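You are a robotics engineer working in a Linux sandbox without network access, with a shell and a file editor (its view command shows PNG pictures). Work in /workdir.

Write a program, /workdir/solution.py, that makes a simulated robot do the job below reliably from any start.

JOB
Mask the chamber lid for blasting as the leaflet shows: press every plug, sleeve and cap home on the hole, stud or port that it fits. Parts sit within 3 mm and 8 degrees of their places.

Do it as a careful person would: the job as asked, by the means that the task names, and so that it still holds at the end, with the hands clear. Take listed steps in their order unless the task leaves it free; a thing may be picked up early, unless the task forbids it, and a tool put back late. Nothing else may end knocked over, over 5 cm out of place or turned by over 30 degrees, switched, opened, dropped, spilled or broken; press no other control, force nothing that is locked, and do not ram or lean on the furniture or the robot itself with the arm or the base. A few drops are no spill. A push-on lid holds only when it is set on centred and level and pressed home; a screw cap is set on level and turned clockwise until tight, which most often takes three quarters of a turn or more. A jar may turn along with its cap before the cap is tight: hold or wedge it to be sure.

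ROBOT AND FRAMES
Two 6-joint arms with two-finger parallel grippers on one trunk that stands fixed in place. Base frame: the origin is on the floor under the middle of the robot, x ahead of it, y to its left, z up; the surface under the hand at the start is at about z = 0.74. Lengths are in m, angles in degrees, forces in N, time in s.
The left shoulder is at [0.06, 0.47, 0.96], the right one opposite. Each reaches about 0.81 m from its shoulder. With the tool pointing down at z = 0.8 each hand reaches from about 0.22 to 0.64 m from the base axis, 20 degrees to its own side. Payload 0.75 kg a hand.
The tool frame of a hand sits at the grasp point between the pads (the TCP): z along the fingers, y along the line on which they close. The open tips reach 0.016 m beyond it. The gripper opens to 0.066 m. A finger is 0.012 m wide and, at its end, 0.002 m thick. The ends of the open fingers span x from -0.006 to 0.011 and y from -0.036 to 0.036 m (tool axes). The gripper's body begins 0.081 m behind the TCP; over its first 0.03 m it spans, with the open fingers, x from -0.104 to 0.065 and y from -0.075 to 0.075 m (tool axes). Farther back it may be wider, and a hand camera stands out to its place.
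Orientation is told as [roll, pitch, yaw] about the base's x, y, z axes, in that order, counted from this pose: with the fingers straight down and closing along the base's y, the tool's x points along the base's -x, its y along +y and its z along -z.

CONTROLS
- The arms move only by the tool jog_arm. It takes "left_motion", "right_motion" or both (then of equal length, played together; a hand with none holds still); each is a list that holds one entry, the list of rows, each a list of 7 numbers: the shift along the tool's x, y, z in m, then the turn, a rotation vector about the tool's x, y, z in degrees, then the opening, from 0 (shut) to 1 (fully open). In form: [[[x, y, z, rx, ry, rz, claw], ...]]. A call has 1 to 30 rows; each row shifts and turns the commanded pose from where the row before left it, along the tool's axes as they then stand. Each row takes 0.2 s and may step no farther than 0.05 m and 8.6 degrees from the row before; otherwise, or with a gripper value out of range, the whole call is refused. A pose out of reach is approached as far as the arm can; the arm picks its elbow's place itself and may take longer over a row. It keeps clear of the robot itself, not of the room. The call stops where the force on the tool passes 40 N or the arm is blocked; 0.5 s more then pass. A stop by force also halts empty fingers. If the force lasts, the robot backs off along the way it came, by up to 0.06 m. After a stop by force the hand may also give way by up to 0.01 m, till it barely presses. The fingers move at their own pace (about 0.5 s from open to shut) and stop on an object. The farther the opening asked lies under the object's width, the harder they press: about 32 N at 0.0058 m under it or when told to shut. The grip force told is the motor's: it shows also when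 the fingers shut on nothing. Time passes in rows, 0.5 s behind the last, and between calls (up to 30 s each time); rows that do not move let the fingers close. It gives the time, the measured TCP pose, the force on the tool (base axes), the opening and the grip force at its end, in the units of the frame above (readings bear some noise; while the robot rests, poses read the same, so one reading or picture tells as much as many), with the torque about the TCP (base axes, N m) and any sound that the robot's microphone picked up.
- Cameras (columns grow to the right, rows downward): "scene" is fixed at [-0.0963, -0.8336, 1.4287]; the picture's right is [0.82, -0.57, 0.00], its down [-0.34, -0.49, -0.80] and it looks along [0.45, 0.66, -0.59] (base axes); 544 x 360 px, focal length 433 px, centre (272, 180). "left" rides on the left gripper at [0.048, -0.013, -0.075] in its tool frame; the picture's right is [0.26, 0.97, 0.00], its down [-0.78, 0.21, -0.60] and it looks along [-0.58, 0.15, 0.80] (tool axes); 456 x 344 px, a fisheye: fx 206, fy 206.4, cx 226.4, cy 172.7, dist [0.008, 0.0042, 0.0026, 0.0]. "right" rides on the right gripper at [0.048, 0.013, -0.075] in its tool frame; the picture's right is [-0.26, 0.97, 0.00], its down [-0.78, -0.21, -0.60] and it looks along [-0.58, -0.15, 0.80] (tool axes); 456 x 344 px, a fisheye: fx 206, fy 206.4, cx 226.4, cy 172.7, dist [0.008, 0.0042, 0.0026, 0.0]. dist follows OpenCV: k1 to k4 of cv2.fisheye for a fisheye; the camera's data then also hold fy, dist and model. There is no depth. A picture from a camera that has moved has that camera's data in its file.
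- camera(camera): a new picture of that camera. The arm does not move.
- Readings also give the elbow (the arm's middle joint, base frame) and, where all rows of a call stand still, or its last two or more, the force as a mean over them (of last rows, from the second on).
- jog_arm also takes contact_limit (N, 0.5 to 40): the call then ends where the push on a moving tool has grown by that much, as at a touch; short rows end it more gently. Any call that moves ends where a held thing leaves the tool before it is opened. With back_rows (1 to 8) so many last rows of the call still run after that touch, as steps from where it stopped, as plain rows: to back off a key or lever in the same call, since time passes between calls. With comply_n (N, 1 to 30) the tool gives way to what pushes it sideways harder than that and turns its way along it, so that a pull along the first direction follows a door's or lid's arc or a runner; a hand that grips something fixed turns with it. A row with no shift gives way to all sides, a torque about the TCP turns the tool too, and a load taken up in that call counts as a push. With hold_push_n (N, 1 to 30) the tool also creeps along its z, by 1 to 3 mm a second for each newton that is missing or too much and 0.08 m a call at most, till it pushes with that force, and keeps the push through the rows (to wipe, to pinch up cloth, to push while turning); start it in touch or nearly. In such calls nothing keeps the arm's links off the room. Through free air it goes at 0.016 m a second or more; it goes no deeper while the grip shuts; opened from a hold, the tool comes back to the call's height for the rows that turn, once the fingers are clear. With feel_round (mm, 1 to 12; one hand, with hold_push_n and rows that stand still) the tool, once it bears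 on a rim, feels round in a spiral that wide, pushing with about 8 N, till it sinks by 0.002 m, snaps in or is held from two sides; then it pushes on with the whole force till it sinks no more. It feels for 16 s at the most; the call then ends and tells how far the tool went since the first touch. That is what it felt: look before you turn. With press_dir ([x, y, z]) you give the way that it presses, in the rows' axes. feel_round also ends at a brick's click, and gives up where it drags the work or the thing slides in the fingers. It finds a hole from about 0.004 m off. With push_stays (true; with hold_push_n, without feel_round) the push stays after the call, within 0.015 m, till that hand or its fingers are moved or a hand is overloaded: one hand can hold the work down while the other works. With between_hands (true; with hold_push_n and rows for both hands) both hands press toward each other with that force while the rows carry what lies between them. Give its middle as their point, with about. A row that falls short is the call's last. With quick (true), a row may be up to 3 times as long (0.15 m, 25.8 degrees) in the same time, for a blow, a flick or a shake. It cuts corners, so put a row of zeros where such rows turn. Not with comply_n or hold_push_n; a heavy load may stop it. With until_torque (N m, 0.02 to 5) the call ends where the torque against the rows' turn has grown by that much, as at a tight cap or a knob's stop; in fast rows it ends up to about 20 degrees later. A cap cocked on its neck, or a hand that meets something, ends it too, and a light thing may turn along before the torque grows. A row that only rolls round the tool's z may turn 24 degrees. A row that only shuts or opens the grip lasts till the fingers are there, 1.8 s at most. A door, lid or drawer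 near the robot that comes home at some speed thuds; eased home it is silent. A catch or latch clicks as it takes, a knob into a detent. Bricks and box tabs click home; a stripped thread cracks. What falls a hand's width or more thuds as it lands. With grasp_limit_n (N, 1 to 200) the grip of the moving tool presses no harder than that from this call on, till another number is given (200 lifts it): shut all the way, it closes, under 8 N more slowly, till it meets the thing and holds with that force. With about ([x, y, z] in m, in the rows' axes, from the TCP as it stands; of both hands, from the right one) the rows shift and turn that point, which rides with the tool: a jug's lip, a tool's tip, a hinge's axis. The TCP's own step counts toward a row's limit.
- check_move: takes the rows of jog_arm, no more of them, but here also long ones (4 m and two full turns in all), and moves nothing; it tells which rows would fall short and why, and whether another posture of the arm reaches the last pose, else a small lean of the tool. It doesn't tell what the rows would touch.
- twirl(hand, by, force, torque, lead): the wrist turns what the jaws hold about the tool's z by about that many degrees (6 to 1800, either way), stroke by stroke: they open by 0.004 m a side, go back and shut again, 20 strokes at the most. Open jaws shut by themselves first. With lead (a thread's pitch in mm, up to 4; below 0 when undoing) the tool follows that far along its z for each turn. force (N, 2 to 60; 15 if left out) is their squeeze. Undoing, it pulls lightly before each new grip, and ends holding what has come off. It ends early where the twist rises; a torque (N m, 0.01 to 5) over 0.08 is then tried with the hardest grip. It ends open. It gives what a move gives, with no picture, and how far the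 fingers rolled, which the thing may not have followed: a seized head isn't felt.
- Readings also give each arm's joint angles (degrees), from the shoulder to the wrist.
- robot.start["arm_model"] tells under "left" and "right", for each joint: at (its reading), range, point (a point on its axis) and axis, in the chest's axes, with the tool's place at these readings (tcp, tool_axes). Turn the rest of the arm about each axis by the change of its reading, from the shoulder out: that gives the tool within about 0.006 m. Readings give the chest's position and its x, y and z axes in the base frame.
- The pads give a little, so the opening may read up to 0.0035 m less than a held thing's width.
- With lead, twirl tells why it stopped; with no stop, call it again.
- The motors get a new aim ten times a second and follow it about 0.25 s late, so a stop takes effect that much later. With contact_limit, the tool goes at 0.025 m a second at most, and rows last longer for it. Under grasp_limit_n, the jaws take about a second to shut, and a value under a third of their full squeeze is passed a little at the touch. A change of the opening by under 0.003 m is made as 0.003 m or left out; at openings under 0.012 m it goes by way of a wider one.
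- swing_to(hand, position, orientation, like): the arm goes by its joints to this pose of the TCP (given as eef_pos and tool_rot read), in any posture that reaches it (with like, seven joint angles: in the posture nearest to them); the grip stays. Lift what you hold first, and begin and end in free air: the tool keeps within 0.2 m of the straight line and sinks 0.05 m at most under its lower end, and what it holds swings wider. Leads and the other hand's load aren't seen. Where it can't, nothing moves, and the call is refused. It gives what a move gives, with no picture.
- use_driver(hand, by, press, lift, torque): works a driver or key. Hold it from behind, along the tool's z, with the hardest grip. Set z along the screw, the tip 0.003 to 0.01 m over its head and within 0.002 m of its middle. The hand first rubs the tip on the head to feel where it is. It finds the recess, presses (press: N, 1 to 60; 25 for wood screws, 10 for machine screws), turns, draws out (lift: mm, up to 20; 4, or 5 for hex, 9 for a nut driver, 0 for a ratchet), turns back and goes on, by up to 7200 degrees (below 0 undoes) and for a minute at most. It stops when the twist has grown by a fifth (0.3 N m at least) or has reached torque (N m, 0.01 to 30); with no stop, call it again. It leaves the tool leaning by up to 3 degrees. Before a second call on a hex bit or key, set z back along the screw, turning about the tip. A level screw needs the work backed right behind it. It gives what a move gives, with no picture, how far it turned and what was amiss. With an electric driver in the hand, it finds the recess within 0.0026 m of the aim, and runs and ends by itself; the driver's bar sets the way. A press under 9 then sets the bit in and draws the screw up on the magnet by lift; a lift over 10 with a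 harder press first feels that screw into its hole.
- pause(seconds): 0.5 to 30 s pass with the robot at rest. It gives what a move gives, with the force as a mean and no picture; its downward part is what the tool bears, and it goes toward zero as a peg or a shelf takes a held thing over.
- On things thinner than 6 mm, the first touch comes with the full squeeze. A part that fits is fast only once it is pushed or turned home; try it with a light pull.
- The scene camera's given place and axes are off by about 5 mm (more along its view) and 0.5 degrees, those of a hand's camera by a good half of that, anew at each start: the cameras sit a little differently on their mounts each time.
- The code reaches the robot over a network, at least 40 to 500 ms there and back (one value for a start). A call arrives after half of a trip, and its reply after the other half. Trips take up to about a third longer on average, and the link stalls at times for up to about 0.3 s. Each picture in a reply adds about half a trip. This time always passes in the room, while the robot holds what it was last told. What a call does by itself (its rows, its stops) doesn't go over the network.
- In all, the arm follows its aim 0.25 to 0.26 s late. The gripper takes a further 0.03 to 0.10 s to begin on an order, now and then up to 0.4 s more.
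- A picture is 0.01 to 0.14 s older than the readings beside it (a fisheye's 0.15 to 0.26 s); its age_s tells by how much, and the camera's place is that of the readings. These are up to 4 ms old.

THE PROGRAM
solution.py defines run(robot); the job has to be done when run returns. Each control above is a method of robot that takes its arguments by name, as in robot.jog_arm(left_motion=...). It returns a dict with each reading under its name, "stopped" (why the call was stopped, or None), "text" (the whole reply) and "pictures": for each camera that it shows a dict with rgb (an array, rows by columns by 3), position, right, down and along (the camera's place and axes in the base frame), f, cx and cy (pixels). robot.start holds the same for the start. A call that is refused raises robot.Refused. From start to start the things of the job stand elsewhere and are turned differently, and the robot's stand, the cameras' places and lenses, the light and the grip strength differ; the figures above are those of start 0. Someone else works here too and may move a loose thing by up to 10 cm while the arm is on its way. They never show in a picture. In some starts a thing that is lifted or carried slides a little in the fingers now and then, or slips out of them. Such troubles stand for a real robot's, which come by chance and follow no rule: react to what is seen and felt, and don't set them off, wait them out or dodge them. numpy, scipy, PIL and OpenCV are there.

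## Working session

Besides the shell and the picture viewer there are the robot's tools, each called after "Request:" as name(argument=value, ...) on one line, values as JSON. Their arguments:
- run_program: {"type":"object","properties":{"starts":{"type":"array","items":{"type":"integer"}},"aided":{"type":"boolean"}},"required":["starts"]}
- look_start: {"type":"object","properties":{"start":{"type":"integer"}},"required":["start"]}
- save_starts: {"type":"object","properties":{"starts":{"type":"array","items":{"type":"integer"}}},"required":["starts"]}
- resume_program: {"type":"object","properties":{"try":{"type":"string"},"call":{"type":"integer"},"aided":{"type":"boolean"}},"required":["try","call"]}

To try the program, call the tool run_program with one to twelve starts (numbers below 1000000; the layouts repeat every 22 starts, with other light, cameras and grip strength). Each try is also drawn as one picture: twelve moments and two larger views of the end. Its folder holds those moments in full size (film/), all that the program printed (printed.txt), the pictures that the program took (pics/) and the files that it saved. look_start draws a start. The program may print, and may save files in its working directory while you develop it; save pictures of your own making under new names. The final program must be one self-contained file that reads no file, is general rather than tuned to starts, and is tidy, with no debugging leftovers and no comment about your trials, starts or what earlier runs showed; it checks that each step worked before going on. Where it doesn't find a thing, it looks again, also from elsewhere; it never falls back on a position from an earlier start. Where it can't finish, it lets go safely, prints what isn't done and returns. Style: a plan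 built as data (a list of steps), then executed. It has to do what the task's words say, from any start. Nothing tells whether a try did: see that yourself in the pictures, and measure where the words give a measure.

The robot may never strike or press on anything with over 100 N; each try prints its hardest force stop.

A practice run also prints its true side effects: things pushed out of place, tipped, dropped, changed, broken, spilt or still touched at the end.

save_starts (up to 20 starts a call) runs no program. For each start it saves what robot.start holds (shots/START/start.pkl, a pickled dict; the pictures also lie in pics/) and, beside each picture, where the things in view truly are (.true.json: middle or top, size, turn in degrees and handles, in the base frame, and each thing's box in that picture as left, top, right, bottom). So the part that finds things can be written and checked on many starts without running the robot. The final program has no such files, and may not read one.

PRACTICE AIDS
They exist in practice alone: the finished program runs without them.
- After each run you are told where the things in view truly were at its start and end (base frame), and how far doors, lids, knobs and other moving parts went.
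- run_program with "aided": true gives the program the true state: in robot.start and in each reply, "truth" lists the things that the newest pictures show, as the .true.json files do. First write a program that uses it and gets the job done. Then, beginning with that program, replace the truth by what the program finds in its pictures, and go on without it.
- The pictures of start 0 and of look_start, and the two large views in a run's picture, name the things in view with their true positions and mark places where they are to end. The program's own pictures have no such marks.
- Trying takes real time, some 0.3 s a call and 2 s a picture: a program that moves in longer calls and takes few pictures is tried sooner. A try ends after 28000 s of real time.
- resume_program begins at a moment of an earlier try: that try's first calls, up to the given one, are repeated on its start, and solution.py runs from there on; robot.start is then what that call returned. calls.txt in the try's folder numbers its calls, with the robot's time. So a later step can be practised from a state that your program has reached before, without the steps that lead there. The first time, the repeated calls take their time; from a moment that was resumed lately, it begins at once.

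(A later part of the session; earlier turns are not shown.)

```bash
cd /workdir && cat src/10_geometry.py src/20_picture.py src/25_parts.py
```

```text
"""Masks the chamber lid: plugs, sleeves and caps are found, turned upright and pressed home."""
import functools
import itertools
from dataclasses import dataclass, field

import cv2
import numpy as np
from scipy.sparse.csgraph import dijkstra
from scipy.spatial.transform import Rotation

MM = 0.001
DEG = np.pi / 180
EX, EY, EZ = np.eye(3)


# ---------------------------------------------------------------- rigid geometry

def unit(v):
    v = np.asarray(v, float)
    return v / (np.linalg.norm(v, axis=-1, keepdims=True) + 1e-12)


def rot(vector):
    """Rotation matrix of a rotation vector."""
    return cv2.Rodrigues(np.asarray(vector, float))[0]


def rotvec(matrix):
    return Rotation.from_matrix(matrix).as_rotvec()


def frame(rotation=None, position=None):
    T = np.eye(4)
    if rotation is not None:
        T[:3, :3] = rotation
    if position is not None:
        T[:3, 3] = position
    return T


def spun(axis, angles):
    """Frames turned about an axis, one for each angle."""
    cross = np.zeros((4, 4))
    cross[:3, :3] = np.cross(np.eye(3), axis)
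    angles = np.asarray(angles, float)[..., None, None]
    return np.eye(4) + np.sin(angles) * cross + (1 - np.cos(angles)) * (cross @ cross)


def inverse(T):
    return np.linalg.inv(T)


def apply(T, points):
    return np.asarray(points, float) @ T[:3, :3].T + T[:3, 3]


def shifted(T, offset):
    moved = np.array(T)
    moved[..., :3, 3] += offset
    return moved


def twist(x):
    """Frame of six numbers: a rotation vector and a shift."""
    return frame(rot(x[:3]), x[3:6])


def untwist(T):
    return np.r_[rotvec(T[:3, :3]), T[:3, 3]]


def angle_between(a, b):
    return float(np.arccos(np.clip(unit(a) @ unit(b), -1, 1)))


def turn_onto(a, b):
    """The least rotation that takes direction a to direction b."""
    return rot(unit(np.cross(a, b)) * angle_between(a, b))


def heading(angle):
    return np.array([np.cos(angle), np.sin(angle), 0.0])


def circle(radius, count, z=0.0):
    a = np.arange(count) * 2 * np.pi / count
    return np.stack([radius * np.cos(a), radius * np.sin(a), np.full(count, z)], 1)


# ---------------------------------------------------------------- arm kinematics
# Joints: waist, shoulder, elbow, forearm roll, wrist pitch, wrist roll, all in the right arm's sense.

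SIDES = ("left", "right")
TOOL_DOWN = frame(np.diag([-1.0, 1.0, -1.0]))
SHOULDER = {"left": np.array([0.06, 0.47, 0.96]), "right": np.array([0.06, -0.47, 0.96])}
JOINT_SENSE = {"left": np.array([-1, 1, 1, -1, 1, -1]), "right": np.ones(6)}
JOINT_AXES = np.array([EZ, EY, EY, EZ, EY, EZ])
UPPER_ARM, FOREARM, HAND_LENGTH = np.array([0.05955, 0.0, 0.3]), 0.3, 0.1998
LINKS = [frame(None, link) for link in (0, UPPER_ARM, 0, FOREARM * EZ, 0, HAND_LENGTH * EZ)]


def chain(side, q):
    """The frame at the end of each link, from the shoulder to the tool."""
    frames = [frame(None, SHOULDER[side])]
    for k, (axis, link) in enumerate(zip(JOINT_AXES, LINKS)):
        frames.append(frames[-1] @ spun(axis, q[..., k]) @ link)
    return frames


def forward(side, q):
    return chain(side, q)[-1]


def jacobian(side, q, point=(0, 0, 0)):
    """Rows: the shift of a point given in the tool's frame, then the tool's turn, for each joint's turn."""
    frames = np.array(chain(side, q))
    axes = np.einsum("kij,kj->ki", frames[:-1, :3, :3], JOINT_AXES)
    return np.vstack([np.cross(axes, apply(frames[-1], point) - frames[:-1, :3, 3]).T, axes.T])


def joints_for(side, T):
    """Elbow-up joint angles for tool frames; NaN where one is out of reach."""
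    x, y, z = np.moveaxis(T[..., :3, 3] - HAND_LENGTH * T[..., :3, 2] - SHOULDER[side], -1, 0)
    upper, crank = np.linalg.norm(UPPER_ARM), np.arctan2(UPPER_ARM[0], UPPER_ARM[2])
    cosine = (x * x + y * y + z * z - upper ** 2 - FOREARM ** 2) / (2 * upper * FOREARM)
    bend = np.arccos(np.where(abs(cosine) < 1, cosine, np.nan))
    waist = np.arctan2(y, x)
    lift = np.arctan2(np.hypot(x, y), z) - np.arctan2(FOREARM * np.sin(bend), upper + FOREARM * cosine)
    M = spun(EY, -lift - bend) @ spun(EZ, -waist) @ T
    return np.stack([waist, lift - crank, bend + crank, np.arctan2(M[..., 1, 2], M[..., 0, 2]),
                     np.arccos(np.clip(M[..., 2, 2], -1, 1)), np.arctan2(M[..., 2, 1], -M[..., 2, 0])], -1)


def gravity_torque(side, q):
    """Roughly what each joint carries of the arm's own weight (N m)."""
    frames = np.array(chain(side, q))
    axes, points = np.einsum("kij,kj->ki", frames[:-1, :3, :3], JOINT_AXES), frames[:, :3, 3]
    masses = ((0.4 * points[1] + 0.6 * points[2], 0.8, 2), ((points[2] + points[4]) / 2, 0.7, 3),
              (apply(frames[-1], -0.11 * EZ), 0.9, 6))
    torque = np.zeros(6)
    for centre, mass, carriers in masses:
        moments = np.cross(centre - points[:carriers], -9.8 * mass * EZ)
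        torque[:carriers] += (axes[:carriers] * moments).sum(1)
    return torque


# ---------------------------------------------------------------- pictures

CAMERA_MOUNT = {
    "left": frame(Rotation.from_matrix([[0.2556, -0.7757, -0.5771], [0.9668, 0.2049, 0.1528],
                                        [0.0, -0.597, 0.8023]]).as_matrix(), [0.048, -0.0125, -0.075]),
    "right": frame(Rotation.from_matrix([[-0.2556, -0.7757, -0.5771], [0.9668, -0.2049, -0.1528],
                                         [0.0, -0.597, 0.8023]]).as_matrix(), [0.048, 0.0125, -0.075]),
}
FISHEYE_RIM = 222
BENCH_Z = 0.74


class Picture:
    """A picture with its lens. `pose` is the camera's frame as best known, `doubt` how far it may be turned."""

    def __init__(self, data, doubt=0.5 * DEG):
        self.doubt = doubt
        self.rgb = np.ascontiguousarray(data["rgb"])
        axes = np.array([data["right"], data["down"], data["along"]]).T
        self.pose = frame(Rotation.from_matrix(axes).as_matrix(), data["position"])
        self.focal = np.array([data["f"], data.get("fy", data["f"])])
        self.centre = np.array([data["cx"], data["cy"]]) - 0.5
        self.dist = data["dist"] if data.get("model") == "fisheye" else None
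        self.smooth = cv2.GaussianBlur(self.rgb.astype(np.float32), (0, 0), 0.6)
        self.sharp = self.rgb.astype(np.float32)
        self.scores = {}
        self.hidden = np.zeros(self.rgb.shape[:2], np.uint8)
        if self.dist is not None:
            rows, columns = np.indices(self.hidden.shape)
            self.hidden[np.hypot(columns - self.centre[0], rows - self.centre[1]) > FISHEYE_RIM] = 1

    def _stretch(self, angle):
        k, square = self.dist, angle * angle
        return 1 + square * (k[0] + square * (k[1] + square * (k[2] + square * k[3])))

    def pixel(self, points):
        """Pixels of points in the camera's frame."""
        if self.dist is None:
            return points[..., :2] / np.maximum(points[..., 2:], 1e-6) * self.focal + self.centre
        radius = np.hypot(points[..., 0], points[..., 1]) + 1e-12
        angle = np.arctan2(radius, points[..., 2])
        return points[..., :2] * (angle * self._stretch(angle) / radius)[..., None] * self.focal + self.centre

    def project(self, points):
        """Pixels of points in the base frame."""
        return self.pixel(apply(inverse(self.pose), points))

    def ray(self, pixels):
        """Directions, in the base frame, in which these pixels look."""
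        flat = (np.asarray(pixels, float) - self.centre) / self.focal
        radius = np.linalg.norm(flat, axis=-1, keepdims=True) + 1e-12
        angle = np.arctan(radius)
        if self.dist is not None:
            for _ in range(8):
                angle = radius / self._stretch(angle)
        return np.concatenate([flat * np.sin(angle) / radius, np.cos(angle)], -1) @ self.pose[:3, :3].T

    def on_level(self, pixels, z):
        """Where these pixels' rays meet the height z."""
        rays = self.ray(pixels)
        return self.pose[:3, 3] + rays * (z - self.pose[2, 3]) / np.minimum(rays[..., 2:], -1e-3)

    def shows(self, pixels):
        """Whether these pixels lie in the picture and clear of the hand."""
        height, width = self.hidden.shape
        u, v = np.moveaxis(np.round(np.clip(pixels, -1, 9999)).astype(int), -1, 0)
        inside = (u >= 3) & (u < width - 3) & (v >= 3) & (v < height - 3)
        return inside & (self.hidden[np.clip(v, 0, height - 1), np.clip(u, 0, width - 1)] == 0)

    def hide(self, bodies):
        """Marks what lies behind these convex bodies as hidden."""
        for points in bodies:
            hull = cv2.convexHull(np.round(self.project(points)).astype(np.int32))
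            cv2.fillConvexPoly(self.hidden, hull, 1)
            cv2.polylines(self.hidden, [hull], True, 1, 2)

    def range_to(self, points):
        return np.linalg.norm(points - self.pose[:3, 3], axis=-1)

    def sample(self, image, pixels):
        pixels = pixels.astype(np.float32)
        return cv2.remap(image, pixels[..., 0], pixels[..., 1], cv2.INTER_LINEAR)

    def score(self, colour):
        if colour not in self.scores:
            self.scores[colour] = colour_score(self.smooth, colour).astype(np.float32)
        return self.scores[colour]

    def paleness(self):
        """Near 1 on white and grey, near -1 on the blue mat; and where that can be told."""
        rgb = self.smooth
        top, bottom = rgb.max(2), rgb.min(2)
        blue = np.clip(((rgb[..., 2] - rgb[..., 0]) / (rgb[..., 2] + 10) - 0.12) / 0.15, 0, 1)
        lit = (1 - np.clip((85 - top) / 25, 0, 1) * (1 - blue)) * (top > 35)
        grey = np.clip((bottom / (top + 1) - 0.55) / 0.15, 0, 1)
        return ((1 - blue) * grey - blue).astype(np.float32), lit.astype(np.float32)


def mosaic(pictures, grid):
    """The paleness at these points, from the pictures that show them best; 0 where none does."""
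    total, weights = 0, 0.15 / 0.04 ** 2
    for picture in pictures:
        pixels = picture.project(grid)
        pale, lit = (picture.sample(image, pixels) for image in picture.paleness)
        weight = lit * picture.shows(pixels) / (0.002 + picture.range_to(grid) * picture.doubt) ** 2
        total, weights = total + weight * pale, weights + weight
    return (total / weights).astype(np.float32)


def spot(pictures, marks, middle, half, turns, cell=0.004):
    """Searches part of the bench for a pale thing; gives its frame on the bench and a score of up to 2.

    `marks` are rows (x, y, height, weight) in the thing's frame: pale where the weight is positive, else mat.
    """
    reach = int(np.hypot(*marks[:, :2].T).max() / cell) + 2
    axes = [m + cell * np.arange(-int(h / cell) - reach, int(h / cell) + reach + 1) for m, h in zip(middle, half)]
    grid = np.stack([*np.meshgrid(*axes, indexing="ij"), np.full((len(axes[0]), len(axes[1])), BENCH_Z)], -1)
    views = {height: mosaic(pictures, grid + height * EZ) for height in np.unique(marks[:, 2])}
    found = []
    for turn in turns:
        cells = np.round(apply(spun(EZ, turn), marks[:, :3])[:, :2] / cell).astype(int) + reach
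        score = 0
        for height, view in views.items():
            kernel, level = np.zeros((2 * reach + 1, 2 * reach + 1), np.float32), marks[:, 2] == height
            np.add.at(kernel, tuple(cells[level].T), marks[level, 3])
            score = score + cv2.matchTemplate(view, kernel, cv2.TM_CCORR)
        at = np.array(np.unravel_index(score.argmax(), score.shape))
        found.append((frame(rot(turn * EZ), grid[tuple(at + reach)]), float(score.max())))
    return max(found, key=lambda item: item[1])


def plate_marks(half, height, border):
    """Marks for a pale plate of this half size with mat all round it."""
    axes = [np.arange(-h - border, h + border, 0.002) + 0.001 for h in half]
    flat = np.stack(np.meshgrid(*axes), -1).reshape(-1, 2)
    gap = (abs(flat) - half).max(1)
    plate, round_it = gap < 0, gap > 0.003
    return np.c_[flat, np.full(len(flat), height), plate / plate.sum() - round_it / round_it.sum()]


def find_edges(picture, image, pixels, normals, reach, least):
    """Looks along each normal for the steepest fall of `image`; gives the offsets and which are sound."""
    steps = np.arange(-reach - 1.5, reach + 1.51, 0.5)
    line = (pixels[:, None] + steps[None, :, None] * normals[:, None]).astype(np.float32)
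    profile = cv2.remap(image, line[..., 0], line[..., 1], cv2.INTER_CUBIC)
    fall, steps = profile[:, :-4] - profile[:, 4:], steps[2:-2]
    best = 1 + (fall * np.exp(-0.5 * (steps / reach) ** 2))[:, 1:-1].argmax(1)
    before, peak, after = (fall[np.arange(len(best)), best + k] for k in (-1, 0, 1))
    offsets = steps[best] + 0.5 * np.clip(0.5 * (before - after) / np.minimum(before - 2 * peak + after, -1e-6), -1, 1)
    sound = (peak > least) & (peak >= before) & (peak >= after)
    return offsets, sound & picture.shows(pixels + offsets[:, None] * normals)


def edge_slopes(picture, T, points, normals):
    """How far each point's pixel moves along its normal for a small twist of the frame T (in the camera's)."""
    base = picture.pixel(apply(T, points))
    return np.stack([((picture.pixel(apply(T @ twist(1e-5 * e), points)) - base) * normals).sum(1) / 1e-5
                     for e in np.eye(6)], 1)


# ---------------------------------------------------------------- the parts
# A part's frame: z up as it sits on the lid, origin where the mouth of its seat then lies.

def turned(*rings):
    """Corner points of a convex body of revolution, given as (height, radius) in mm."""
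    return np.vstack([circle(radius * MM, 40, z * MM) for z, radius in rings])


def boxed(*layers):
    """Corner points of a convex stack of rectangles, given as (height, half x, half y) in mm."""
    return np.array([[sx * x, sy * y, z] for z, x, y in layers for sx in (1, -1) for sy in (1, -1)]) * MM


def plug(tip, stem, flange, head):
    return [turned((-11, tip), (-6, stem), (0, stem)), turned((0, flange), (2.8, flange)),
            turned((2.8, head), (18.2, head), (18.9, head - 0.7))]


def cup(radius, height):
    return [turned((0, radius), (height - 0.7, radius), (height, radius - 0.7))]


@dataclass(eq=False)
class Kind:
    """A kind of part. The pads take its last piece at the height `hold`.

    `rests` are the turns (degrees about x and y) in which it can lie. It meets its seat `entry` above home
    and finds its way in from `play` to the side.
    """
    name: str
    colour: str
    pieces: list
    hold: float
    rests: tuple
    entry: float
    play: float
    round: bool = True

    def __post_init__(self):
        self.points = np.vstack(self.pieces)
        self.middle = (self.points.min(0) + self.points.max(0)) / 2
        self.half = self.points.max(0) - self.middle

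    def resting(self, rest, yaw, place):
        """The part's frame as it lies in this way with its middle over a place on a level top."""
        T = spun(EZ, yaw) @ spun(EX, rest[0] * DEG) @ spun(EY, rest[1] * DEG)
        return shifted(T, place - np.r_[apply(T, self.middle)[:2], apply(T, self.points)[:, 2].min()])


SMALL_PLUG = Kind("small plug", "green", plug(1.75, 3.0, 7.5, 6.0), 11 * MM, ((0, 95.5), (0, 180)), 11 * MM, 1.8 * MM)
LARGE_PLUG = Kind("large plug", "blue", plug(3.75, 5.05, 9.5, 8.0), 11 * MM, ((0, 95.5), (0, 180)), 11 * MM, 2.0 * MM)
SLEEVE = Kind("sleeve", "white", cup(7.1, 26.1), 17 * MM, ((0, 90), (0, 0)), 22 * MM, 2.2 * MM)
SLOT_PLUG = Kind("slot plug", "orange", [boxed((-9.2, 4.9, 16.9), (-7, 5.6, 18), (0, 5.6, 18)),
                                         boxed((0, 9.6, 21.8), (2.8, 9.6, 21.8)),
                                         boxed((2.8, 5.2, 12.9), (16.7, 5.2, 12.9))],
                 10.5 * MM, ((0, 106), (0, 59), (0, 0), (0, 180), (65, 0), (123, 0)), 9 * MM, 1.5 * MM, round=False)
WIDE_CAP = Kind("wide cap", "red", cup(23.5, 14), 7 * MM, ((0, 0), (0, 90)), 7.5 * MM, 2.0 * MM)
NARROW_CAP = Kind("narrow cap", "yellow", cup(18.5, 14), 7 * MM, ((0, 0), (0, 90)), 7.5 * MM, 2.0 * MM)
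KINDS = (SMALL_PLUG, LARGE_PLUG, SLEEVE, SLOT_PLUG, WIDE_CAP, NARROW_CAP)


def hull_edges(flat):
    """Indices of a convex hull's corners in their order, and the outward normals of the edges from them."""
    order = cv2.convexHull(flat.astype(np.float32), returnPoints=False).ravel()
    along = np.roll(flat[order], -1, 0) - flat[order]
    return order, unit(along[:, ::-1] * [1, -1])


def outline(pieces, T, spacing=1.0 * MM):
    """Points of the silhouette of convex pieces whose frame in the camera's is T, and the way out at each."""
    aimed = frame(turn_onto(T[:3, 3], EZ)) @ T

    def flatten(points):
        seen = apply(aimed, points)
        return seen[:, :2] / seen[:, 2:] * aimed[2, 3]

    hulls = [(piece, flat, *hull_edges(flat)) for piece, flat in ((p, flatten(p)) for p in pieces)]
    points, ways = [], []
    for piece, flat, order, normals in hulls:
        loop = np.r_[order, order[0]]
        length = np.r_[0, np.cumsum(np.linalg.norm(np.diff(flat[loop], axis=0), axis=1))]
        at = np.arange(spacing / 2, length[-1], spacing)
        own = np.stack([np.interp(at, length, piece[loop, k]) for k in range(3)], 1)
        edge, before, after = (np.searchsorted(length, (at + d) % length[-1]) - 1 for d in (0, -spacing, spacing))
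        keep = (normals[before] * normals[after]).sum(1) > 0.5
        probe = flatten(own) + 0.5 * spacing * normals[edge]
        for other, other_flat, other_order, other_normals in hulls:
            if other is not piece:
                depth = ((probe[:, None] - other_flat[other_order]) * other_normals).sum(2).max(1)
                keep &= depth > 0.3 * spacing
        points.append(own[keep])
        ways.append(np.c_[normals[edge], np.zeros(len(at))][keep] @ aimed[:3, :3])
    return np.vstack(points), np.vstack(ways)


def colour_score(rgb, colour):
    """From 0 to 1: how much these pixels have the colour of that kind of part."""
    r, g, b = np.moveaxis(rgb, -1, 0)
    top = rgb.max(-1) + 12

    def ramp(value, low, high):
        return np.clip((value - low) / (high - low), 0, 1)

    if colour == "green":
        return ramp((g - np.maximum(r, b)) / top, 0.04, 0.3)
    if colour == "blue":
        return ramp((b - g) / top, 0.27, 0.47)
    if colour == "white":
        return ramp(rgb.min(-1) / top, 0.55, 0.75) * ramp(top, 70, 110)
    warm, hue = ramp((r - b) / top, 0.1, 0.5), (g - b) / np.maximum(r - b, 10)
    low, high = {"red": (-1, 0.14), "orange": (0.14, 0.66), "yellow": (0.66, 2)}[colour]
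    return warm * ramp(hue, low - 0.04, low + 0.04) * ramp(-hue, -high - 0.04, -high + 0.04)


def part_edges(picture, colour, pixels, normals, reach):
    """Offsets along the normals at which the part gives way to something else, and which are sound."""
    steps = np.arange(-reach - 2.5, reach + 2.51, 0.5)
    line = pixels[:, None] + steps[:, None] * normals[:, None]
    rgb = picture.sample(picture.smooth, line)
    own = np.maximum(picture.sample(picture.score(colour), line), 0.45 * np.clip((39 - rgb.max(2)) / 25, 0, 1))
    contrast = np.linalg.norm(rgb[:, 3:-6] - rgb[:, 6:-3], axis=2)
    strength = np.sqrt(contrast) * np.maximum(own[:, :-9] + own[:, 1:-8] - own[:, 8:-1] - own[:, 9:], 0) / 2
    steps = steps[4:-5] + 0.25
    best = (strength * np.exp(-0.25 * (steps / reach) ** 2)).argmax(1)
    offsets, sound = steps[best], strength[np.arange(len(best)), best] > 1.4
    steps = np.arange(-1.5, 1.51, 0.25)
    for _ in range(2):
        line = pixels[:, None] + (offsets[:, None] + steps)[..., None] * normals[:, None]
        profile = picture.sample(picture.sharp, line)
        inner, outer = profile[:, :2].mean(1), profile[:, -2:].mean(1)
        share = ((profile - outer[:, None]) * (inner - outer)[:, None]).sum(2)
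        share /= ((inner - outer) ** 2).sum(1)[:, None] + 1e-9
        crossing = steps[0] + 0.25 * (np.clip(2 * share - 0.5, 0, 1).sum(1) - 0.5)
        offsets = offsets + crossing
    return offsets, sound & (abs(crossing) < 0.4) & picture.shows(pixels + offsets[:, None] * normals)


def spread_about(T, pivot, turns, shifts):
    """Covariance of a twist of T, given spreads (degrees, mm) about and along the axes of another frame."""
    D = inverse(T) @ pivot
    R, lever = D[:3, :3], np.cross(np.eye(3), D[:3, 3])
    A = np.block([[R, np.zeros((3, 3))], [lever @ R, R]]) * np.r_[np.array(turns) * DEG, np.array(shifts) * MM]
    return A @ A.T


def fit_part(pictures, kind, guess, spread, reaches=(6, 4, 3, 2, 2)):
    """Fits a part's outline in pictures, starting from `guess`, whose covariance is `spread`.

    Gives the part's frame and the share of its visible outline that agrees.
    """
    prior, pose = np.linalg.inv(spread), guess
    for reach in reaches:
        slopes, misses, visible = [], [], 0
        for picture in pictures:
            T = inverse(picture.pose) @ pose
            points, ways = outline(kind.pieces, T)
            pixels = picture.pixel(apply(T, points))
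            normals = unit(picture.pixel(apply(T, points + 1e-4 * ways)) - pixels)
            offsets, sound = part_edges(picture, kind.colour, pixels, normals, reach)
            clear = picture.shows(pixels)
            slopes.append(edge_slopes(picture, T, points, normals)[sound & clear])
            misses.append(offsets[sound & clear])
            visible += clear.sum()
        J, offsets = np.vstack(slopes), np.concatenate(misses)
        drift, step = untwist(inverse(guess) @ pose), np.zeros(6)
        for scale in (reach, reach / 2, reach / 4):
            weights = 1 / (1 + ((offsets - J @ step) / scale) ** 2) ** 2 / max(0.5, reach / 4) ** 2
            step = np.linalg.solve(J.T @ (J * weights[:, None]) + prior, J.T @ (weights * offsets) - prior @ drift)
        pose = pose @ twist(step)
    return pose, (abs(offsets - J @ step) < 0.7).sum() / max(visible, 25 * len(pictures))
```

```bash
cd /workdir && cat src/30_lid.py src/38_space.py src/40_arm.py
```

```text
# ---------------------------------------------------------------- the lid
# The lid's frame: origin in the middle of its top, x away from the robot, y along its length, z up.

LID_HEIGHT = 0.036
LID_HALF, LID_CORNER = np.array([0.07, 0.12]), 0.015
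PORT_SLANT = 28 * DEG
EDGE_NOISE, EDGE_BLOOM = 0.5, 0.35


@dataclass(eq=False)
class Seat:
    """A hole, stud or port. `mouth` (z outward) is given in the lid's frame; a part is home `sink` below it.

    `rings` are the circles that show on it: their radius, and 1 where the bright side is inside.
    """
    name: str
    kind: Kind
    mouth: np.ndarray
    rings: tuple = ()
    sink: float = 0.0
    filled: bool = False

    def __post_init__(self):
        self.home = self.mouth @ frame(None, -self.sink * EZ)


def lid_seats():
    hands = (("left", 1), ("right", -1))
    seats = [Seat(f"{row} {hand} corner hole", SMALL_PLUG, frame(None, [x, s * 0.104, 0]), ((3.55 * MM, -1),))
             for row, x in (("rear", 0.054), ("front", -0.054)) for hand, s in hands]
    seats += [Seat(f"{hand} front hole", LARGE_PLUG, frame(None, [-0.048, s * 0.052, 0]), ((5.9 * MM, -1),))
              for hand, s in (("middle", 0), *hands)]
    seats += [Seat(f"{hand} stud", SLEEVE, frame(None, [-0.008, s * 0.056, 0.022]), sink=0.022) for hand, s in hands]
    seats += [Seat("slot", SLOT_PLUG, frame(None, [-0.008, 0, 0.012]))]
    seats += [Seat(f"{hand} upright port", WIDE_CAP, frame(None, [0.038, s * 0.036, 0.0305]),
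                   ((12 * MM, -1), (20 * MM, 1)), WIDE_CAP.entry) for hand, s in hands]
    seats += [Seat(f"{hand} slanted port", NARROW_CAP, frame(rot(-s * PORT_SLANT * EX), [0.006, s * 0.111, 0.0356]),
                   ((8 * MM, -1), (15 * MM, 1)), NARROW_CAP.entry) for hand, s in hands]
    return seats


def lid_edges(seats):
    """Points on the lid's visible edges, with the way from bright to dark and the face's normal."""
    points, outward = [], []
    inner = LID_HALF - LID_CORNER
    for s in (1, -1):
        points += [[s * LID_HALF[0], y, 0] for y in np.linspace(-inner[1], inner[1], 36)]
        points += [[x, s * LID_HALF[1], 0] for x in np.linspace(-inner[0], inner[0], 20)]
        outward += [s * EX] * 36 + [s * EY] * 20
    for way in circle(1, 24):
        if abs(way[:2]).min() > 0.1:
            points.append(np.r_[np.sign(way[:2]) * inner, 0] + LID_CORNER * way)
            outward.append(way)
    faces = [EZ] * len(points)
    for seat in seats:
        for radius, sense in () if seat.filled else seat.rings:
            ways = circle(1, 10 if radius < 0.007 else 16) @ seat.mouth[:3, :3].T
            points += list(seat.mouth[:3, 3] + radius * ways)
            outward += list(sense * ways)
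            faces += [seat.mouth[:3, 2]] * len(ways)
    return np.array(points), np.array(outward), np.array(faces)


def fit_lid(picture, edges, guess, spread, reaches):
    """Fits the lid's edges in a picture, starting from `guess`, the lid's frame in the camera's.

    `spread` is the guess's covariance. Gives the frame, the information that the picture holds on it,
    and the share of the visible edge points that agree.
    """
    points, outward, faces = edges
    white = picture.smooth.min(2)
    prior = np.zeros((7, 7))
    prior[:6, :6], prior[6, 6] = np.linalg.inv(spread), 1 / 0.15 ** 2
    T, bloom = guess, EDGE_BLOOM
    for reach in reaches:
        pixels = picture.pixel(apply(T, points))
        along = picture.pixel(apply(T, points + 1e-4 * np.cross(faces, outward))) - pixels
        normals = unit(along[:, ::-1] * [-1, 1])
        facing = (unit(inverse(T)[:3, 3] - points) * faces).sum(1) > 0.12
        visible = facing & picture.shows(pixels)
        if reach > 6:
            visible &= (abs(points[:, :2]) > LID_HALF - LID_CORNER / 2).any(1) & (points[:, 2] == 0)
        offsets, sound = find_edges(picture, white, pixels, normals, reach, 18)
        use = sound & visible
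        J = np.c_[edge_slopes(picture, T, points[use], normals[use]), np.ones(use.sum())]
        drift, step = np.r_[untwist(inverse(guess) @ T), bloom - EDGE_BLOOM], np.zeros(7)
        for scale in (reach, reach / 2, reach / 4, reach / 5, reach / 5):
            miss = offsets[use] - bloom - J @ step
            weights = 1 / (1 + (miss / max(scale, 0.4)) ** 2) ** 2 / max(EDGE_NOISE, reach / 3) ** 2
            information = J.T @ (J * weights[:, None])
            step = np.linalg.solve(information + prior, J.T @ (weights * (offsets[use] - bloom)) - prior @ drift)
        T, bloom = T @ twist(step), bloom + step[6]
    information[6, 6] += prior[6, 6]
    information = information[:6, :6] - np.outer(information[:6, 6], information[6, :6]) / information[6, 6]
    return T, information, (abs(miss) < 0.8).sum() / max(visible.sum(), 60)


class Calibration:
    """The lid's place, and each arm's joint offsets and camera mount, fitted to the views of the lid."""

    ARM_SPREAD = np.r_[np.array([2.5, 1.5, 1.5, 5, 2, 2]) * DEG, [0.3 * DEG] * 3, [2.5 * MM] * 3]
    FLOOR = np.diag(np.r_[[0.08 * DEG] * 3, [0.25 * MM] * 3] ** 2)
    SLOT = {"left": 4, "right": 16}

    def __init__(self, lid):
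        self.start = np.r_[rotvec(lid[:3, :3])[2], lid[:3, 3], np.zeros(24)]
        self.prior = np.diag(np.r_[5 * DEG, 0.02, 0.02, 0.004, self.ARM_SPREAD, self.ARM_SPREAD] ** -2.0)
        self.x = self.start.copy()
        self.covariance = np.linalg.inv(self.prior)
        self.views = []

    def lid(self, x=None):
        x = self.x if x is None else x
        return frame(rot(x[0] * EZ), x[1:4])

    def offsets(self, side, x=None):
        return (self.x if x is None else x)[self.SLOT[side]:][:6]

    def mount(self, side, x=None):
        return CAMERA_MOUNT[side] @ twist((self.x if x is None else x)[self.SLOT[side] + 6:])

    def tool(self, side, q, x=None):
        """The tool's true frame at these joint readings."""
        return forward(side, q + self.offsets(side, x))

    def camera(self, side, q, x=None):
        return self.tool(side, q, x) @ self.mount(side, x)

    def _lid_in_camera(self, side, q, x):
        return inverse(self.camera(side, q, x)) @ self.lid(x)

    def _linearised(self, side, q):
        T = self._lid_in_camera(side, q, self.x)
        back, J = inverse(T), np.zeros((6, len(self.x)))
        for k in (*range(4), *range(self.SLOT[side], self.SLOT[side] + 12)):
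            D = back @ self._lid_in_camera(side, q, self.x + 1e-6 * np.eye(len(self.x))[k])
            J[:, k] = np.array([D[2, 1], D[0, 2], D[1, 0], *D[:3, 3]]) / 1e-6
        return T, J

    def expect(self, side, q):
        """The lid's frame in the camera's at these joint readings, and its covariance."""
        T, J = self._linearised(side, q)
        return T, J @ self.covariance @ J.T + self.FLOOR

    def add(self, side, q, T, information):
        weight = np.linalg.inv(np.linalg.inv(information + np.eye(6)) + self.FLOOR)
        self.views.append((side, q, T, weight))
        for _ in range(2):
            H, g = self.prior.copy(), self.prior @ (self.start - self.x)
            for side, q, T, weight in self.views:
                expected, J = self._linearised(side, q)
                miss = untwist(inverse(expected) @ T)
                weight = weight / (1 + (miss @ weight @ miss / 40) * (len(self.views) > 4))
                H += J.T @ weight @ J
                g += J.T @ weight @ miss
            self.covariance = np.linalg.inv(H)
            self.x = self.x + self.covariance @ g


# ---------------------------------------------------------------- room for the hand

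PAD_MIDDLE, FINGER_TIP = 3.7 * MM, 15.7 * MM
FINGER = np.array([[15.7, -1.3, 8.7, 0, 2], [0, -6.3, 12, 1.2, 9], [-20, -14, 18.5, 2.7, 18],
                   [-48, -27, 28, 5, 27], [-72, -23, 23, 6, 31]]) * MM
HAND_BLOCKS = np.array([[[-72, -27, 27, -77, 0], [-100, -40, 27, -77, 0]],
                        [[-72, -27, 27, 0, 77], [-100, -40, 27, 0, 77]],
                        [[-71, 38, 63, -26, 26], [-93, 27, 63, -26, 26]],
                        [[-96, -107, -97, -25, 25], [-117, -114, -55, -25, 25]],
                        [[-117, -114, -40, -25, 25], [-136, -85, -40, -25, 25]],
                        [[-100, -40, 22, -26, 26], [-160, -40, 22, -26, 26]],
                        [[-160, -28, 28, -28, 28], [-230, -28, 28, -28, 28]]]) * MM
FOREARM_BLOCKS = np.array([[[z, -28, 28, -28, 28], [z - 70, -28, 28, -28, 28]] for z in (0, -70, -140)]) * MM


def skin(block):
    """Points on the surface of a block that is given by its two ends, each as (z, x from, x to, y from, y to)."""
    steps = np.linspace(0, 1, 5)
    grid = np.array([p for p in itertools.product(steps, repeat=3) if 0 in p or 1 in p])
    z, x0, x1, y0, y1 = (block[0] + grid[:, 2:] * (block[1] - block[0])).T
    return np.stack([x0 + grid[:, 0] * (x1 - x0), y0 + grid[:, 1] * (y1 - y0), z], 1)


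def finger_skins(opening):
    return np.array([(skin(FINGER[k:k + 2]) + opening / 2 * EY) * [1, sense, 1]
                     for k in range(len(FINGER) - 1) for sense in (1, -1)])


BODY_SKINS, FOREARM_SKINS = (np.array([skin(block) for block in blocks]) for blocks in (HAND_BLOCKS, FOREARM_BLOCKS))
HAND_MARGINS = np.r_[np.repeat([0.5, 1.5, 2.5, 3], 2), [4] * len(HAND_BLOCKS)] * MM


def box_distance(points, half, corner):
    """Signed distance to boxes whose upright edges are rounded by `corner`."""
    over = abs(points) - half
    x, y, z = over[..., 0] + corner, over[..., 1] + corner, over[..., 2]
    flat = np.hypot(np.maximum(x, 0), np.maximum(y, 0)) + np.minimum(np.maximum(x, y), 0) - corner
    return np.hypot(np.maximum(flat, 0), np.maximum(z, 0)) + np.minimum(np.maximum(flat, z), 0)


def post(T, half_x, half_y, low, high, corner=0.0):
    """A solid along the z axis of T: its frame, half size and corner radius."""
    return T @ frame(None, (low + high) / 2 * EZ), np.array([half_x, half_y, (high - low) / 2]), corner


def pillar(T, radius, low, high):
    return post(T, radius, radius, low, high, radius)


def piece_solids(kind, T):
    return [post(T, *piece.max(0)[:2], piece[:, 2].min(), piece[:, 2].max(), piece[:, 0].max() * kind.round)
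            for piece in kind.pieces]


def lid_solids(lid, seats):
    solids = [post(lid, *LID_HALF, -LID_HEIGHT, 0, LID_CORNER), post(lid, 0.062, 0.138, -LID_HEIGHT, -0.026)]
    for seat in seats:
        mouth = lid @ seat.mouth
        if seat.kind is SLEEVE:
            solids.append(pillar(mouth, 0.004, -seat.sink, 0))
        elif seat.kind is SLOT_PLUG:
            solids.append(post(mouth, 0.01, 0.022, -0.012, 0))
        elif seat.sink:
            solids.append(pillar(mouth, seat.rings[-1][0], -0.045, 0))
        if seat.filled:
            solids += piece_solids(seat.kind, lid @ seat.home)
    return solids


class Space:
    """Solids that the arm keeps clear of."""

    def __init__(self, solids):
        poses, self.half, self.corner = (np.array(column) for column in zip(*solids))
        self.back = inverse(poses)

    def distance(self, points):
        """From each point to the nearest solid."""
        local = np.einsum("sij,...j->...si", self.back[:, :3, :3], points) + self.back[:, :3, 3]
        return box_distance(local, self.half, self.corner).min(-1)

    def blocks(self, eyes, points, margin=0.0):
        """Whether the solids, taken as boxes grown by the margin, cut the lines from the eyes to the points."""
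        start, end = (np.einsum("sij,...j->...si", self.back[:, :3, :3], p) + self.back[:, :3, 3] for p in (eyes, points))
        first, second = ((sense * (self.half + margin) - start) / (end - start + 1e-12) for sense in (1, -1))
        enter, leave = np.minimum(first, second).max(-1), np.maximum(first, second).min(-1)
        return ((enter < leave) & (enter < 1) & (leave > 0)).any(-1)

    def gap(self, frames, skins, margins, enough):
        """For each frame, the least room beyond their margins that the skins have, up to `enough`."""
        least = np.full(len(frames), enough)
        if not len(frames):
            return least
        middles = skins.mean(1)
        reach = np.linalg.norm(skins - middles[:, None], axis=2).max(1) + margins + enough
        centres = middles @ frames[:, :3, :3].swapaxes(1, 2) + frames[:, None, :3, 3]
        low, high = centres.min((0, 1)), centres.max((0, 1))
        near = box_distance(self.back[:, :3] @ np.r_[(low + high) / 2, 1], self.half, self.corner)
        for s in np.flatnonzero(near < np.linalg.norm(high - low) / 2 + reach.max()):
            f, k = np.nonzero(box_distance(apply(self.back[s], centres), self.half[s], self.corner[s]) < reach)
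            local = self.back[s] @ frames[f]
            points = skins[k] @ local[:, :3, :3].swapaxes(1, 2) + local[:, None, :3, 3]
            np.minimum.at(least, f, box_distance(points, self.half[s], self.corner[s]).min(1) - margins[k])
        return least

    def arm_gap(self, side, q, opening, enough, load=None):
        """The room round the forearm, the hand and its load (a skin) at each of these true joint angles."""
        frames = chain(side, q)
        skins, margins = np.vstack([finger_skins(opening), BODY_SKINS]), HAND_MARGINS
        if load is not None:
            skins, margins = np.vstack([skins, load[None]]), np.r_[margins, 0]
        return np.minimum(self.gap(frames[-1], skins, margins, enough),
                          self.gap(frames[4], FOREARM_SKINS, np.full(len(FOREARM_SKINS), 6 * MM), enough))


LEAFLET_HALF, LEAFLET_LEAN = 0.21, 26 * DEG
BAR_HEIGHT = 0.014
BARS_HALF = (np.array([0.015, 0.091]), np.array([0.017, 0.0755]))
BENCH = post(np.eye(4), 2, 2, 0, BENCH_Z)


def leaflet_marks():
    """Marks along the foot and the lower sides of the leaning card, whose frame lies in the middle of its foot."""
    along = np.linspace(-LEAFLET_HALF + 0.01, LEAFLET_HALF - 0.01, 40)
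    rows = [(x, y, height, weight / 160) for y in along
            for x, height, weight in ((-0.006, 0, -1), (-0.014, 0, -1), (0.006, 0.012, 1), (0.015, 0.03, 1))]
    rows += [(height * np.tan(LEAFLET_LEAN), sense * (LEAFLET_HALF + out), height, -np.sign(out) / 32)
             for height in (0.012, 0.03, 0.06, 0.1) for sense in (1, -1) for out in (-0.014, -0.006, 0.006, 0.014)]
    return np.array(rows)


def leaflet_solid(foot):
    """The card and the room behind it."""
    return post(foot @ spun(EY, LEAFLET_LEAN) @ frame(None, 0.09 * EX), 0.095, LEAFLET_HALF + 0.008, 0, 0.305)


# ---------------------------------------------------------------- moving an arm

FULL_OPENING = 0.066
JOINT_STIFFNESS = np.array([43.0, 365.0, 345.0, 60.0, 170.0, 20.0])
JOINT_FRICTION = np.array([0.29, 0.14, 0.2, 0.1, 0.1, 0.3]) * DEG
LOAD_FRICTION = np.array([0.0, 0.51, 0.42, 0.2, 0.5, 0.0])
JOINT_LOW = np.array([-170, -98, 26, -165, 14, -168]) * DEG
JOINT_HIGH = np.array([170, 67, 165, 165, 121, 168]) * DEG
PARKED = np.array([0, -20, 110, 0, 90, 0]) * DEG
ROLL = np.eye(6)[5]
ROOMY = 16 * MM
GAZE = 16 * DEG
STAND_CORNER = np.array([0.13, 0.81])
HAND_BALLS = np.array([[0, -30, -70, 102], [0, 30, -70, 102], [-100, 0, -120, 70], [-40, -60, -120, 70],
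                       [-40, 60, -120, 70], [0, 0, -200, 102], [0, 0, -20, 88]]) * MM


def clear_of_robot(side, T):
    """Whether the hand keeps the distance from the stand and from its own arm's foot that the robot asks for."""
    balls = HAND_BALLS[:, :3] @ T[..., :3, :3].swapaxes(-1, -2) + T[..., None, :3, 3]
    stand = np.linalg.norm(np.maximum(balls[..., ::2] - STAND_CORNER, 0), axis=-1)
    foot = balls - SHOULDER[side]
    foot[..., 2] = np.maximum(foot[..., 2], 0)
    return (np.minimum(stand, np.linalg.norm(foot, axis=-1) - 0.065) > HAND_BALLS[:, 3]).all(-1)


class Arm:
    """One arm. Its joints lag behind their aims by sag and friction, which every move allows for."""

    def __init__(self, robot, side, calibration):
        self.robot, self.side, self.calibration = robot, side, calibration
        self.claw = 1.0
        self.load = None
        self.learned = np.zeros((2, 6))
        self.note(robot.start)
        self.reset_aim()

    def note(self, reply):
        """Takes the joint angles from a reply, refined by its finer reading of the tool's pose."""
        side = self.side
        turn = Rotation.from_euler("xyz", reply[f"{side}_tool_rot"], degrees=True).as_matrix()
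        read = frame(turn, reply[f"{side}_eef_pos"]) @ TOOL_DOWN
        q = np.array(reply[f"{side}_joint angles"])[[0, 1, 3, 4, 5, 6]] * DEG * JOINT_SENSE[side]
        T = forward(side, q)
        miss = np.r_[read[:3, 3] - T[:3, 3], rotvec(read[:3, :3] @ T[:3, :3].T)]
        spread = np.r_[[0.12 * MM] * 3, [0.05 * DEG] * 3]
        J = jacobian(side, q) / spread[:, None]
        self.q = q + np.linalg.solve(J.T @ J + np.eye(6) / (0.04 * DEG) ** 2, J.T @ (miss / spread))
        self.opening = reply[f"{side}_opening"]
        self.torques = jacobian(side, self.q).T @ np.r_[reply[f"{side}_ft_force"], reply[f"{side}_moment"]]
        self.reply = reply

    @property
    def offsets(self):
        return self.calibration.offsets(self.side)

    @property
    def pose(self):
        return self.calibration.tool(self.side, self.q)

    def joints(self, T):
        """The joint readings at which the tool truly has these frames; NaN where it can't."""
        q = joints_for(self.side, T) - self.offsets
        allowed = ((q > JOINT_LOW) & (q < JOINT_HIGH)).all(-1) & clear_of_robot(self.side, T)
        return np.where(allowed[..., None], q, np.nan)

    def lag(self, q, ways):
        """Readings minus aims for joints that slide these ways (from -1 to 1)."""
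        sag = gravity_torque(self.side, q) / JOINT_STIFFNESS
        learned = (self.learned[0] * (1 - ways) + self.learned[1] * (1 + ways)) / 2
        return sag - ways * (JOINT_FRICTION + LOAD_FRICTION * abs(sag)) + learned

    def reset_aim(self):
        """Gives the robot an absolute aim at the present place, so that the aim is known exactly."""
        self.aim = self.q - self.lag(self.q, np.zeros(6))
        T = forward(self.side, self.aim)
        like = np.insert(self.aim * JOINT_SENSE[self.side] / DEG, 2, 0.0)
        angles = Rotation.from_matrix((T @ TOOL_DOWN)[:3, :3]).as_euler("xyz", degrees=True)
        self.note(self.robot.swing_to(hand=self.side, position=T[:3, 3].tolist(), orientation=angles.tolist(),
                                      like=like.tolist()))

    def play(self, aims, still=0, **options):
        """Leads the aim through these joint angles in rows that the robot accepts; tells whether it got through."""
        rows = []
        for aim in aims:
            count = 1
            while True:
                frames = forward(self.side, np.linspace(self.aim, aim, count + 1))
                steps = np.array([untwist(step) for step in inverse(frames[:-1]) @ frames[1:]])
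                size = max(np.linalg.norm(steps[:, 3:], axis=1).max() / 0.045,
                           np.linalg.norm(steps[:, :3], axis=1).max() / (8.2 * DEG),
                           abs(aim - self.aim).max() / count / (12 * DEG))
                if size <= 1:
                    break
                count = int(count * size) + 1
            rows += [[*step[3:], *(step[:3] / DEG), self.claw] for step in steps]
            self.aim = aim
        rows += [[0] * 6 + [self.claw]] * still
        for first in range(0, len(rows), 30):
            part = [[float(value) for value in row] for row in rows[first:first + 30]]
            self.note(self.robot.jog_arm(**{f"{self.side}_motion": [part]}, **options))
            if self.reply["stopped"]:
                self.aim = self.q
                return False
            if "out of reach" in self.reply["text"]:
                self.reset_aim()
                return False
        return True

    def follow(self, path, still=0, free=True):
        """Moves through these joint readings, first taking up the joints' slack; in free air it learns the lag."""
        ways = [np.zeros(6)]
        for step in np.diff(np.vstack([self.q, path]), axis=0):
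            ways.append(np.clip(ways[-1] + step / (0.15 * DEG), -1, 1))
        aims = [q - self.lag(q, way) for q, way in zip(path, ways[1:])]
        # The controller ignores tiny changes of its aim; a slight roll of the wrist makes it take them up.
        aims[-1:] = [aims[-1] + 1.2 * DEG * ROLL, aims[-1]]
        through = self.play([self.q - self.lag(self.q, 0.8 * ways[1]), *aims], still)
        if through and free:
            miss = np.clip(self.q - path[-1], -0.5 * DEG, 0.5 * DEG)
            self.learned += 0.45 * miss * [ways[-1] < -0.9, ways[-1] > 0.9]
            self.learned = np.clip(self.learned, -0.7 * DEG, 0.7 * DEG)
        return through

    def paths_to(self, goal):
        """Paths to these joint readings: straight or arched, then by the joints alone, then drawn in."""
        start, end = (self.calibration.tool(self.side, q)[:3, 3] for q in (self.q, goal))
        for style, heights in (("line", (0, 0.02, 0.04, 0.07, 0.1, 0.14)), ("joints", (0, 0.04, 0.08, 0.15)),
                               ("drawn in", (0.1, 0.2, 0.3))):
            for height in heights:
                count = int(max(abs(goal - self.q).max() / (8 * DEG), (np.linalg.norm(end - start) + 2 * height) / 0.03))
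                share = (1 - np.cos(np.linspace(0, np.pi, 2 * count + 5)))[1:, None] / 2
                arch = height * (4 * share * (1 - share)) ** 0.6
                path = self.q + share * (goal - self.q)
                if style == "line":
                    tools = self.calibration.tool(self.side, path)
                    tools[:, :3, 3] = start + share * (end - start) + arch * EZ
                    path = self.joints(tools)
                elif style == "joints":
                    path[:, 1:2] -= arch / 0.5
                else:
                    path[:, 1:3] += arch / 0.3 * (PARKED - path)[:, 1:3]
                smooth = abs(np.diff(np.vstack([self.q, path]), axis=0)).max() < 20 * DEG
                if smooth and clear_of_robot(self.side, self.calibration.tool(self.side, path[2:-2])).all():
                    yield path

    def room(self, space, q):
        return space.arm_gap(self.side, q + self.offsets, self.claw * FULL_OPENING, ROOMY, self.load)

    def go(self, goal, space, still=0):
        """Travels to these joint readings by the first path that leaves room enough."""
        ends = self.room(space, np.array([self.q, goal]))
        best = (-np.inf, None)
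        for path in self.paths_to(goal):
            spare = self.room(space, path).min() - ends.min()
            best = max(best, (spare, path), key=lambda item: item[0])
            if spare > -2 * MM:
                break
        if best[0] + ends.min() < min(ends.min() - 2 * MM, 3 * MM):
            return False
        return self.follow(best[1][1::2], still)

    def slide(self, T, free=True, still=0):
        """Moves the tool straight to a frame close by."""
        start = self.pose
        turn, shift = rotvec(start[:3, :3].T @ T[:3, :3]), T[:3, 3] - start[:3, 3]
        count = int(min(np.linalg.norm(shift) / (3 * MM), 5)) + 1
        shares = np.sin(np.linspace(0, np.pi / 2, count + 1))[1:]
        frames = np.array([shifted(start @ frame(rot(share * turn)), share * shift) for share in shares])
        path = joints_for(self.side, frames) - self.offsets
        return bool(abs(path - self.q).max() < 50 * DEG) and self.follow(path, still, free)

    def settle(self, T, point, tolerance, tries=6):
        """Nudges the tool, mostly by the wrist, till a point on it lies as it would at T, within `tolerance`.

        `tolerance` is a matrix that takes a miss to a length of 1 at the limit.
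        """
        ease = np.array([0.3, 0.2, 0.3, 0.7, 0.7, 0.0]) ** 2
        for attempt in range(tries):
            miss = apply(T, point) - apply(self.pose, point)
            if np.linalg.norm(tolerance @ miss) < 1 + 0.15 * attempt:
                return True
            if np.linalg.norm(miss) > 4 * MM:
                self.slide(T)
            else:
                J = tolerance @ jacobian(self.side, self.q + self.offsets, point)[:3] * DEG
                step = ease * (J.T @ np.linalg.solve((J * ease) @ J.T + 0.1 * np.eye(3), tolerance @ miss))
                self.follow([self.q + step * DEG])
        return np.linalg.norm(tolerance @ (apply(T, point) - apply(self.pose, point))) < 2.5

    def set_jaws(self, opening):
        self.claw = float(np.clip(opening / FULL_OPENING, 0, 1))
        self.play([], 3)

    def look(self):
        picture = Picture(self.robot.camera(camera=self.side)["pictures"][self.side])
        picture.pose = self.calibration.camera(self.side, self.q)
        picture.hide(apply(self.pose, finger_skins(self.opening)))
        return picture

    def viewpoints(self, space, target, distance, tilts=(8, 22, 36, 50)):
        """Joint readings from which the camera sees a point, the ways from it to the camera, and their drawbacks."""
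        azimuth, tilt, roll = (a.ravel() * DEG for a in np.meshgrid(np.arange(0, 360, 20), tilts, np.arange(0, 360, 30)))
        cameras = shifted(spun(EZ, azimuth) @ spun(EY, tilt) @ frame(rot(np.pi * EX), distance * EZ)
                          @ spun(EZ, roll) @ spun(EX, -GAZE), target)
        tools = cameras @ inverse(CAMERA_MOUNT[self.side])
        q, eyes = self.joints(tools), cameras[:, :3, 3]
        good = np.flatnonzero(np.isfinite(q[:, 0]) & ~space.blocks(eyes, target + 0.06 * (eyes - target)))
        good = good[self.room(space, q[good]) > 0.8 * ROOMY]
        return q[good], unit(eyes[good] - target), strain(q[good]) + (1 + tools[good, 2, 2]) ** 2 * 4
```

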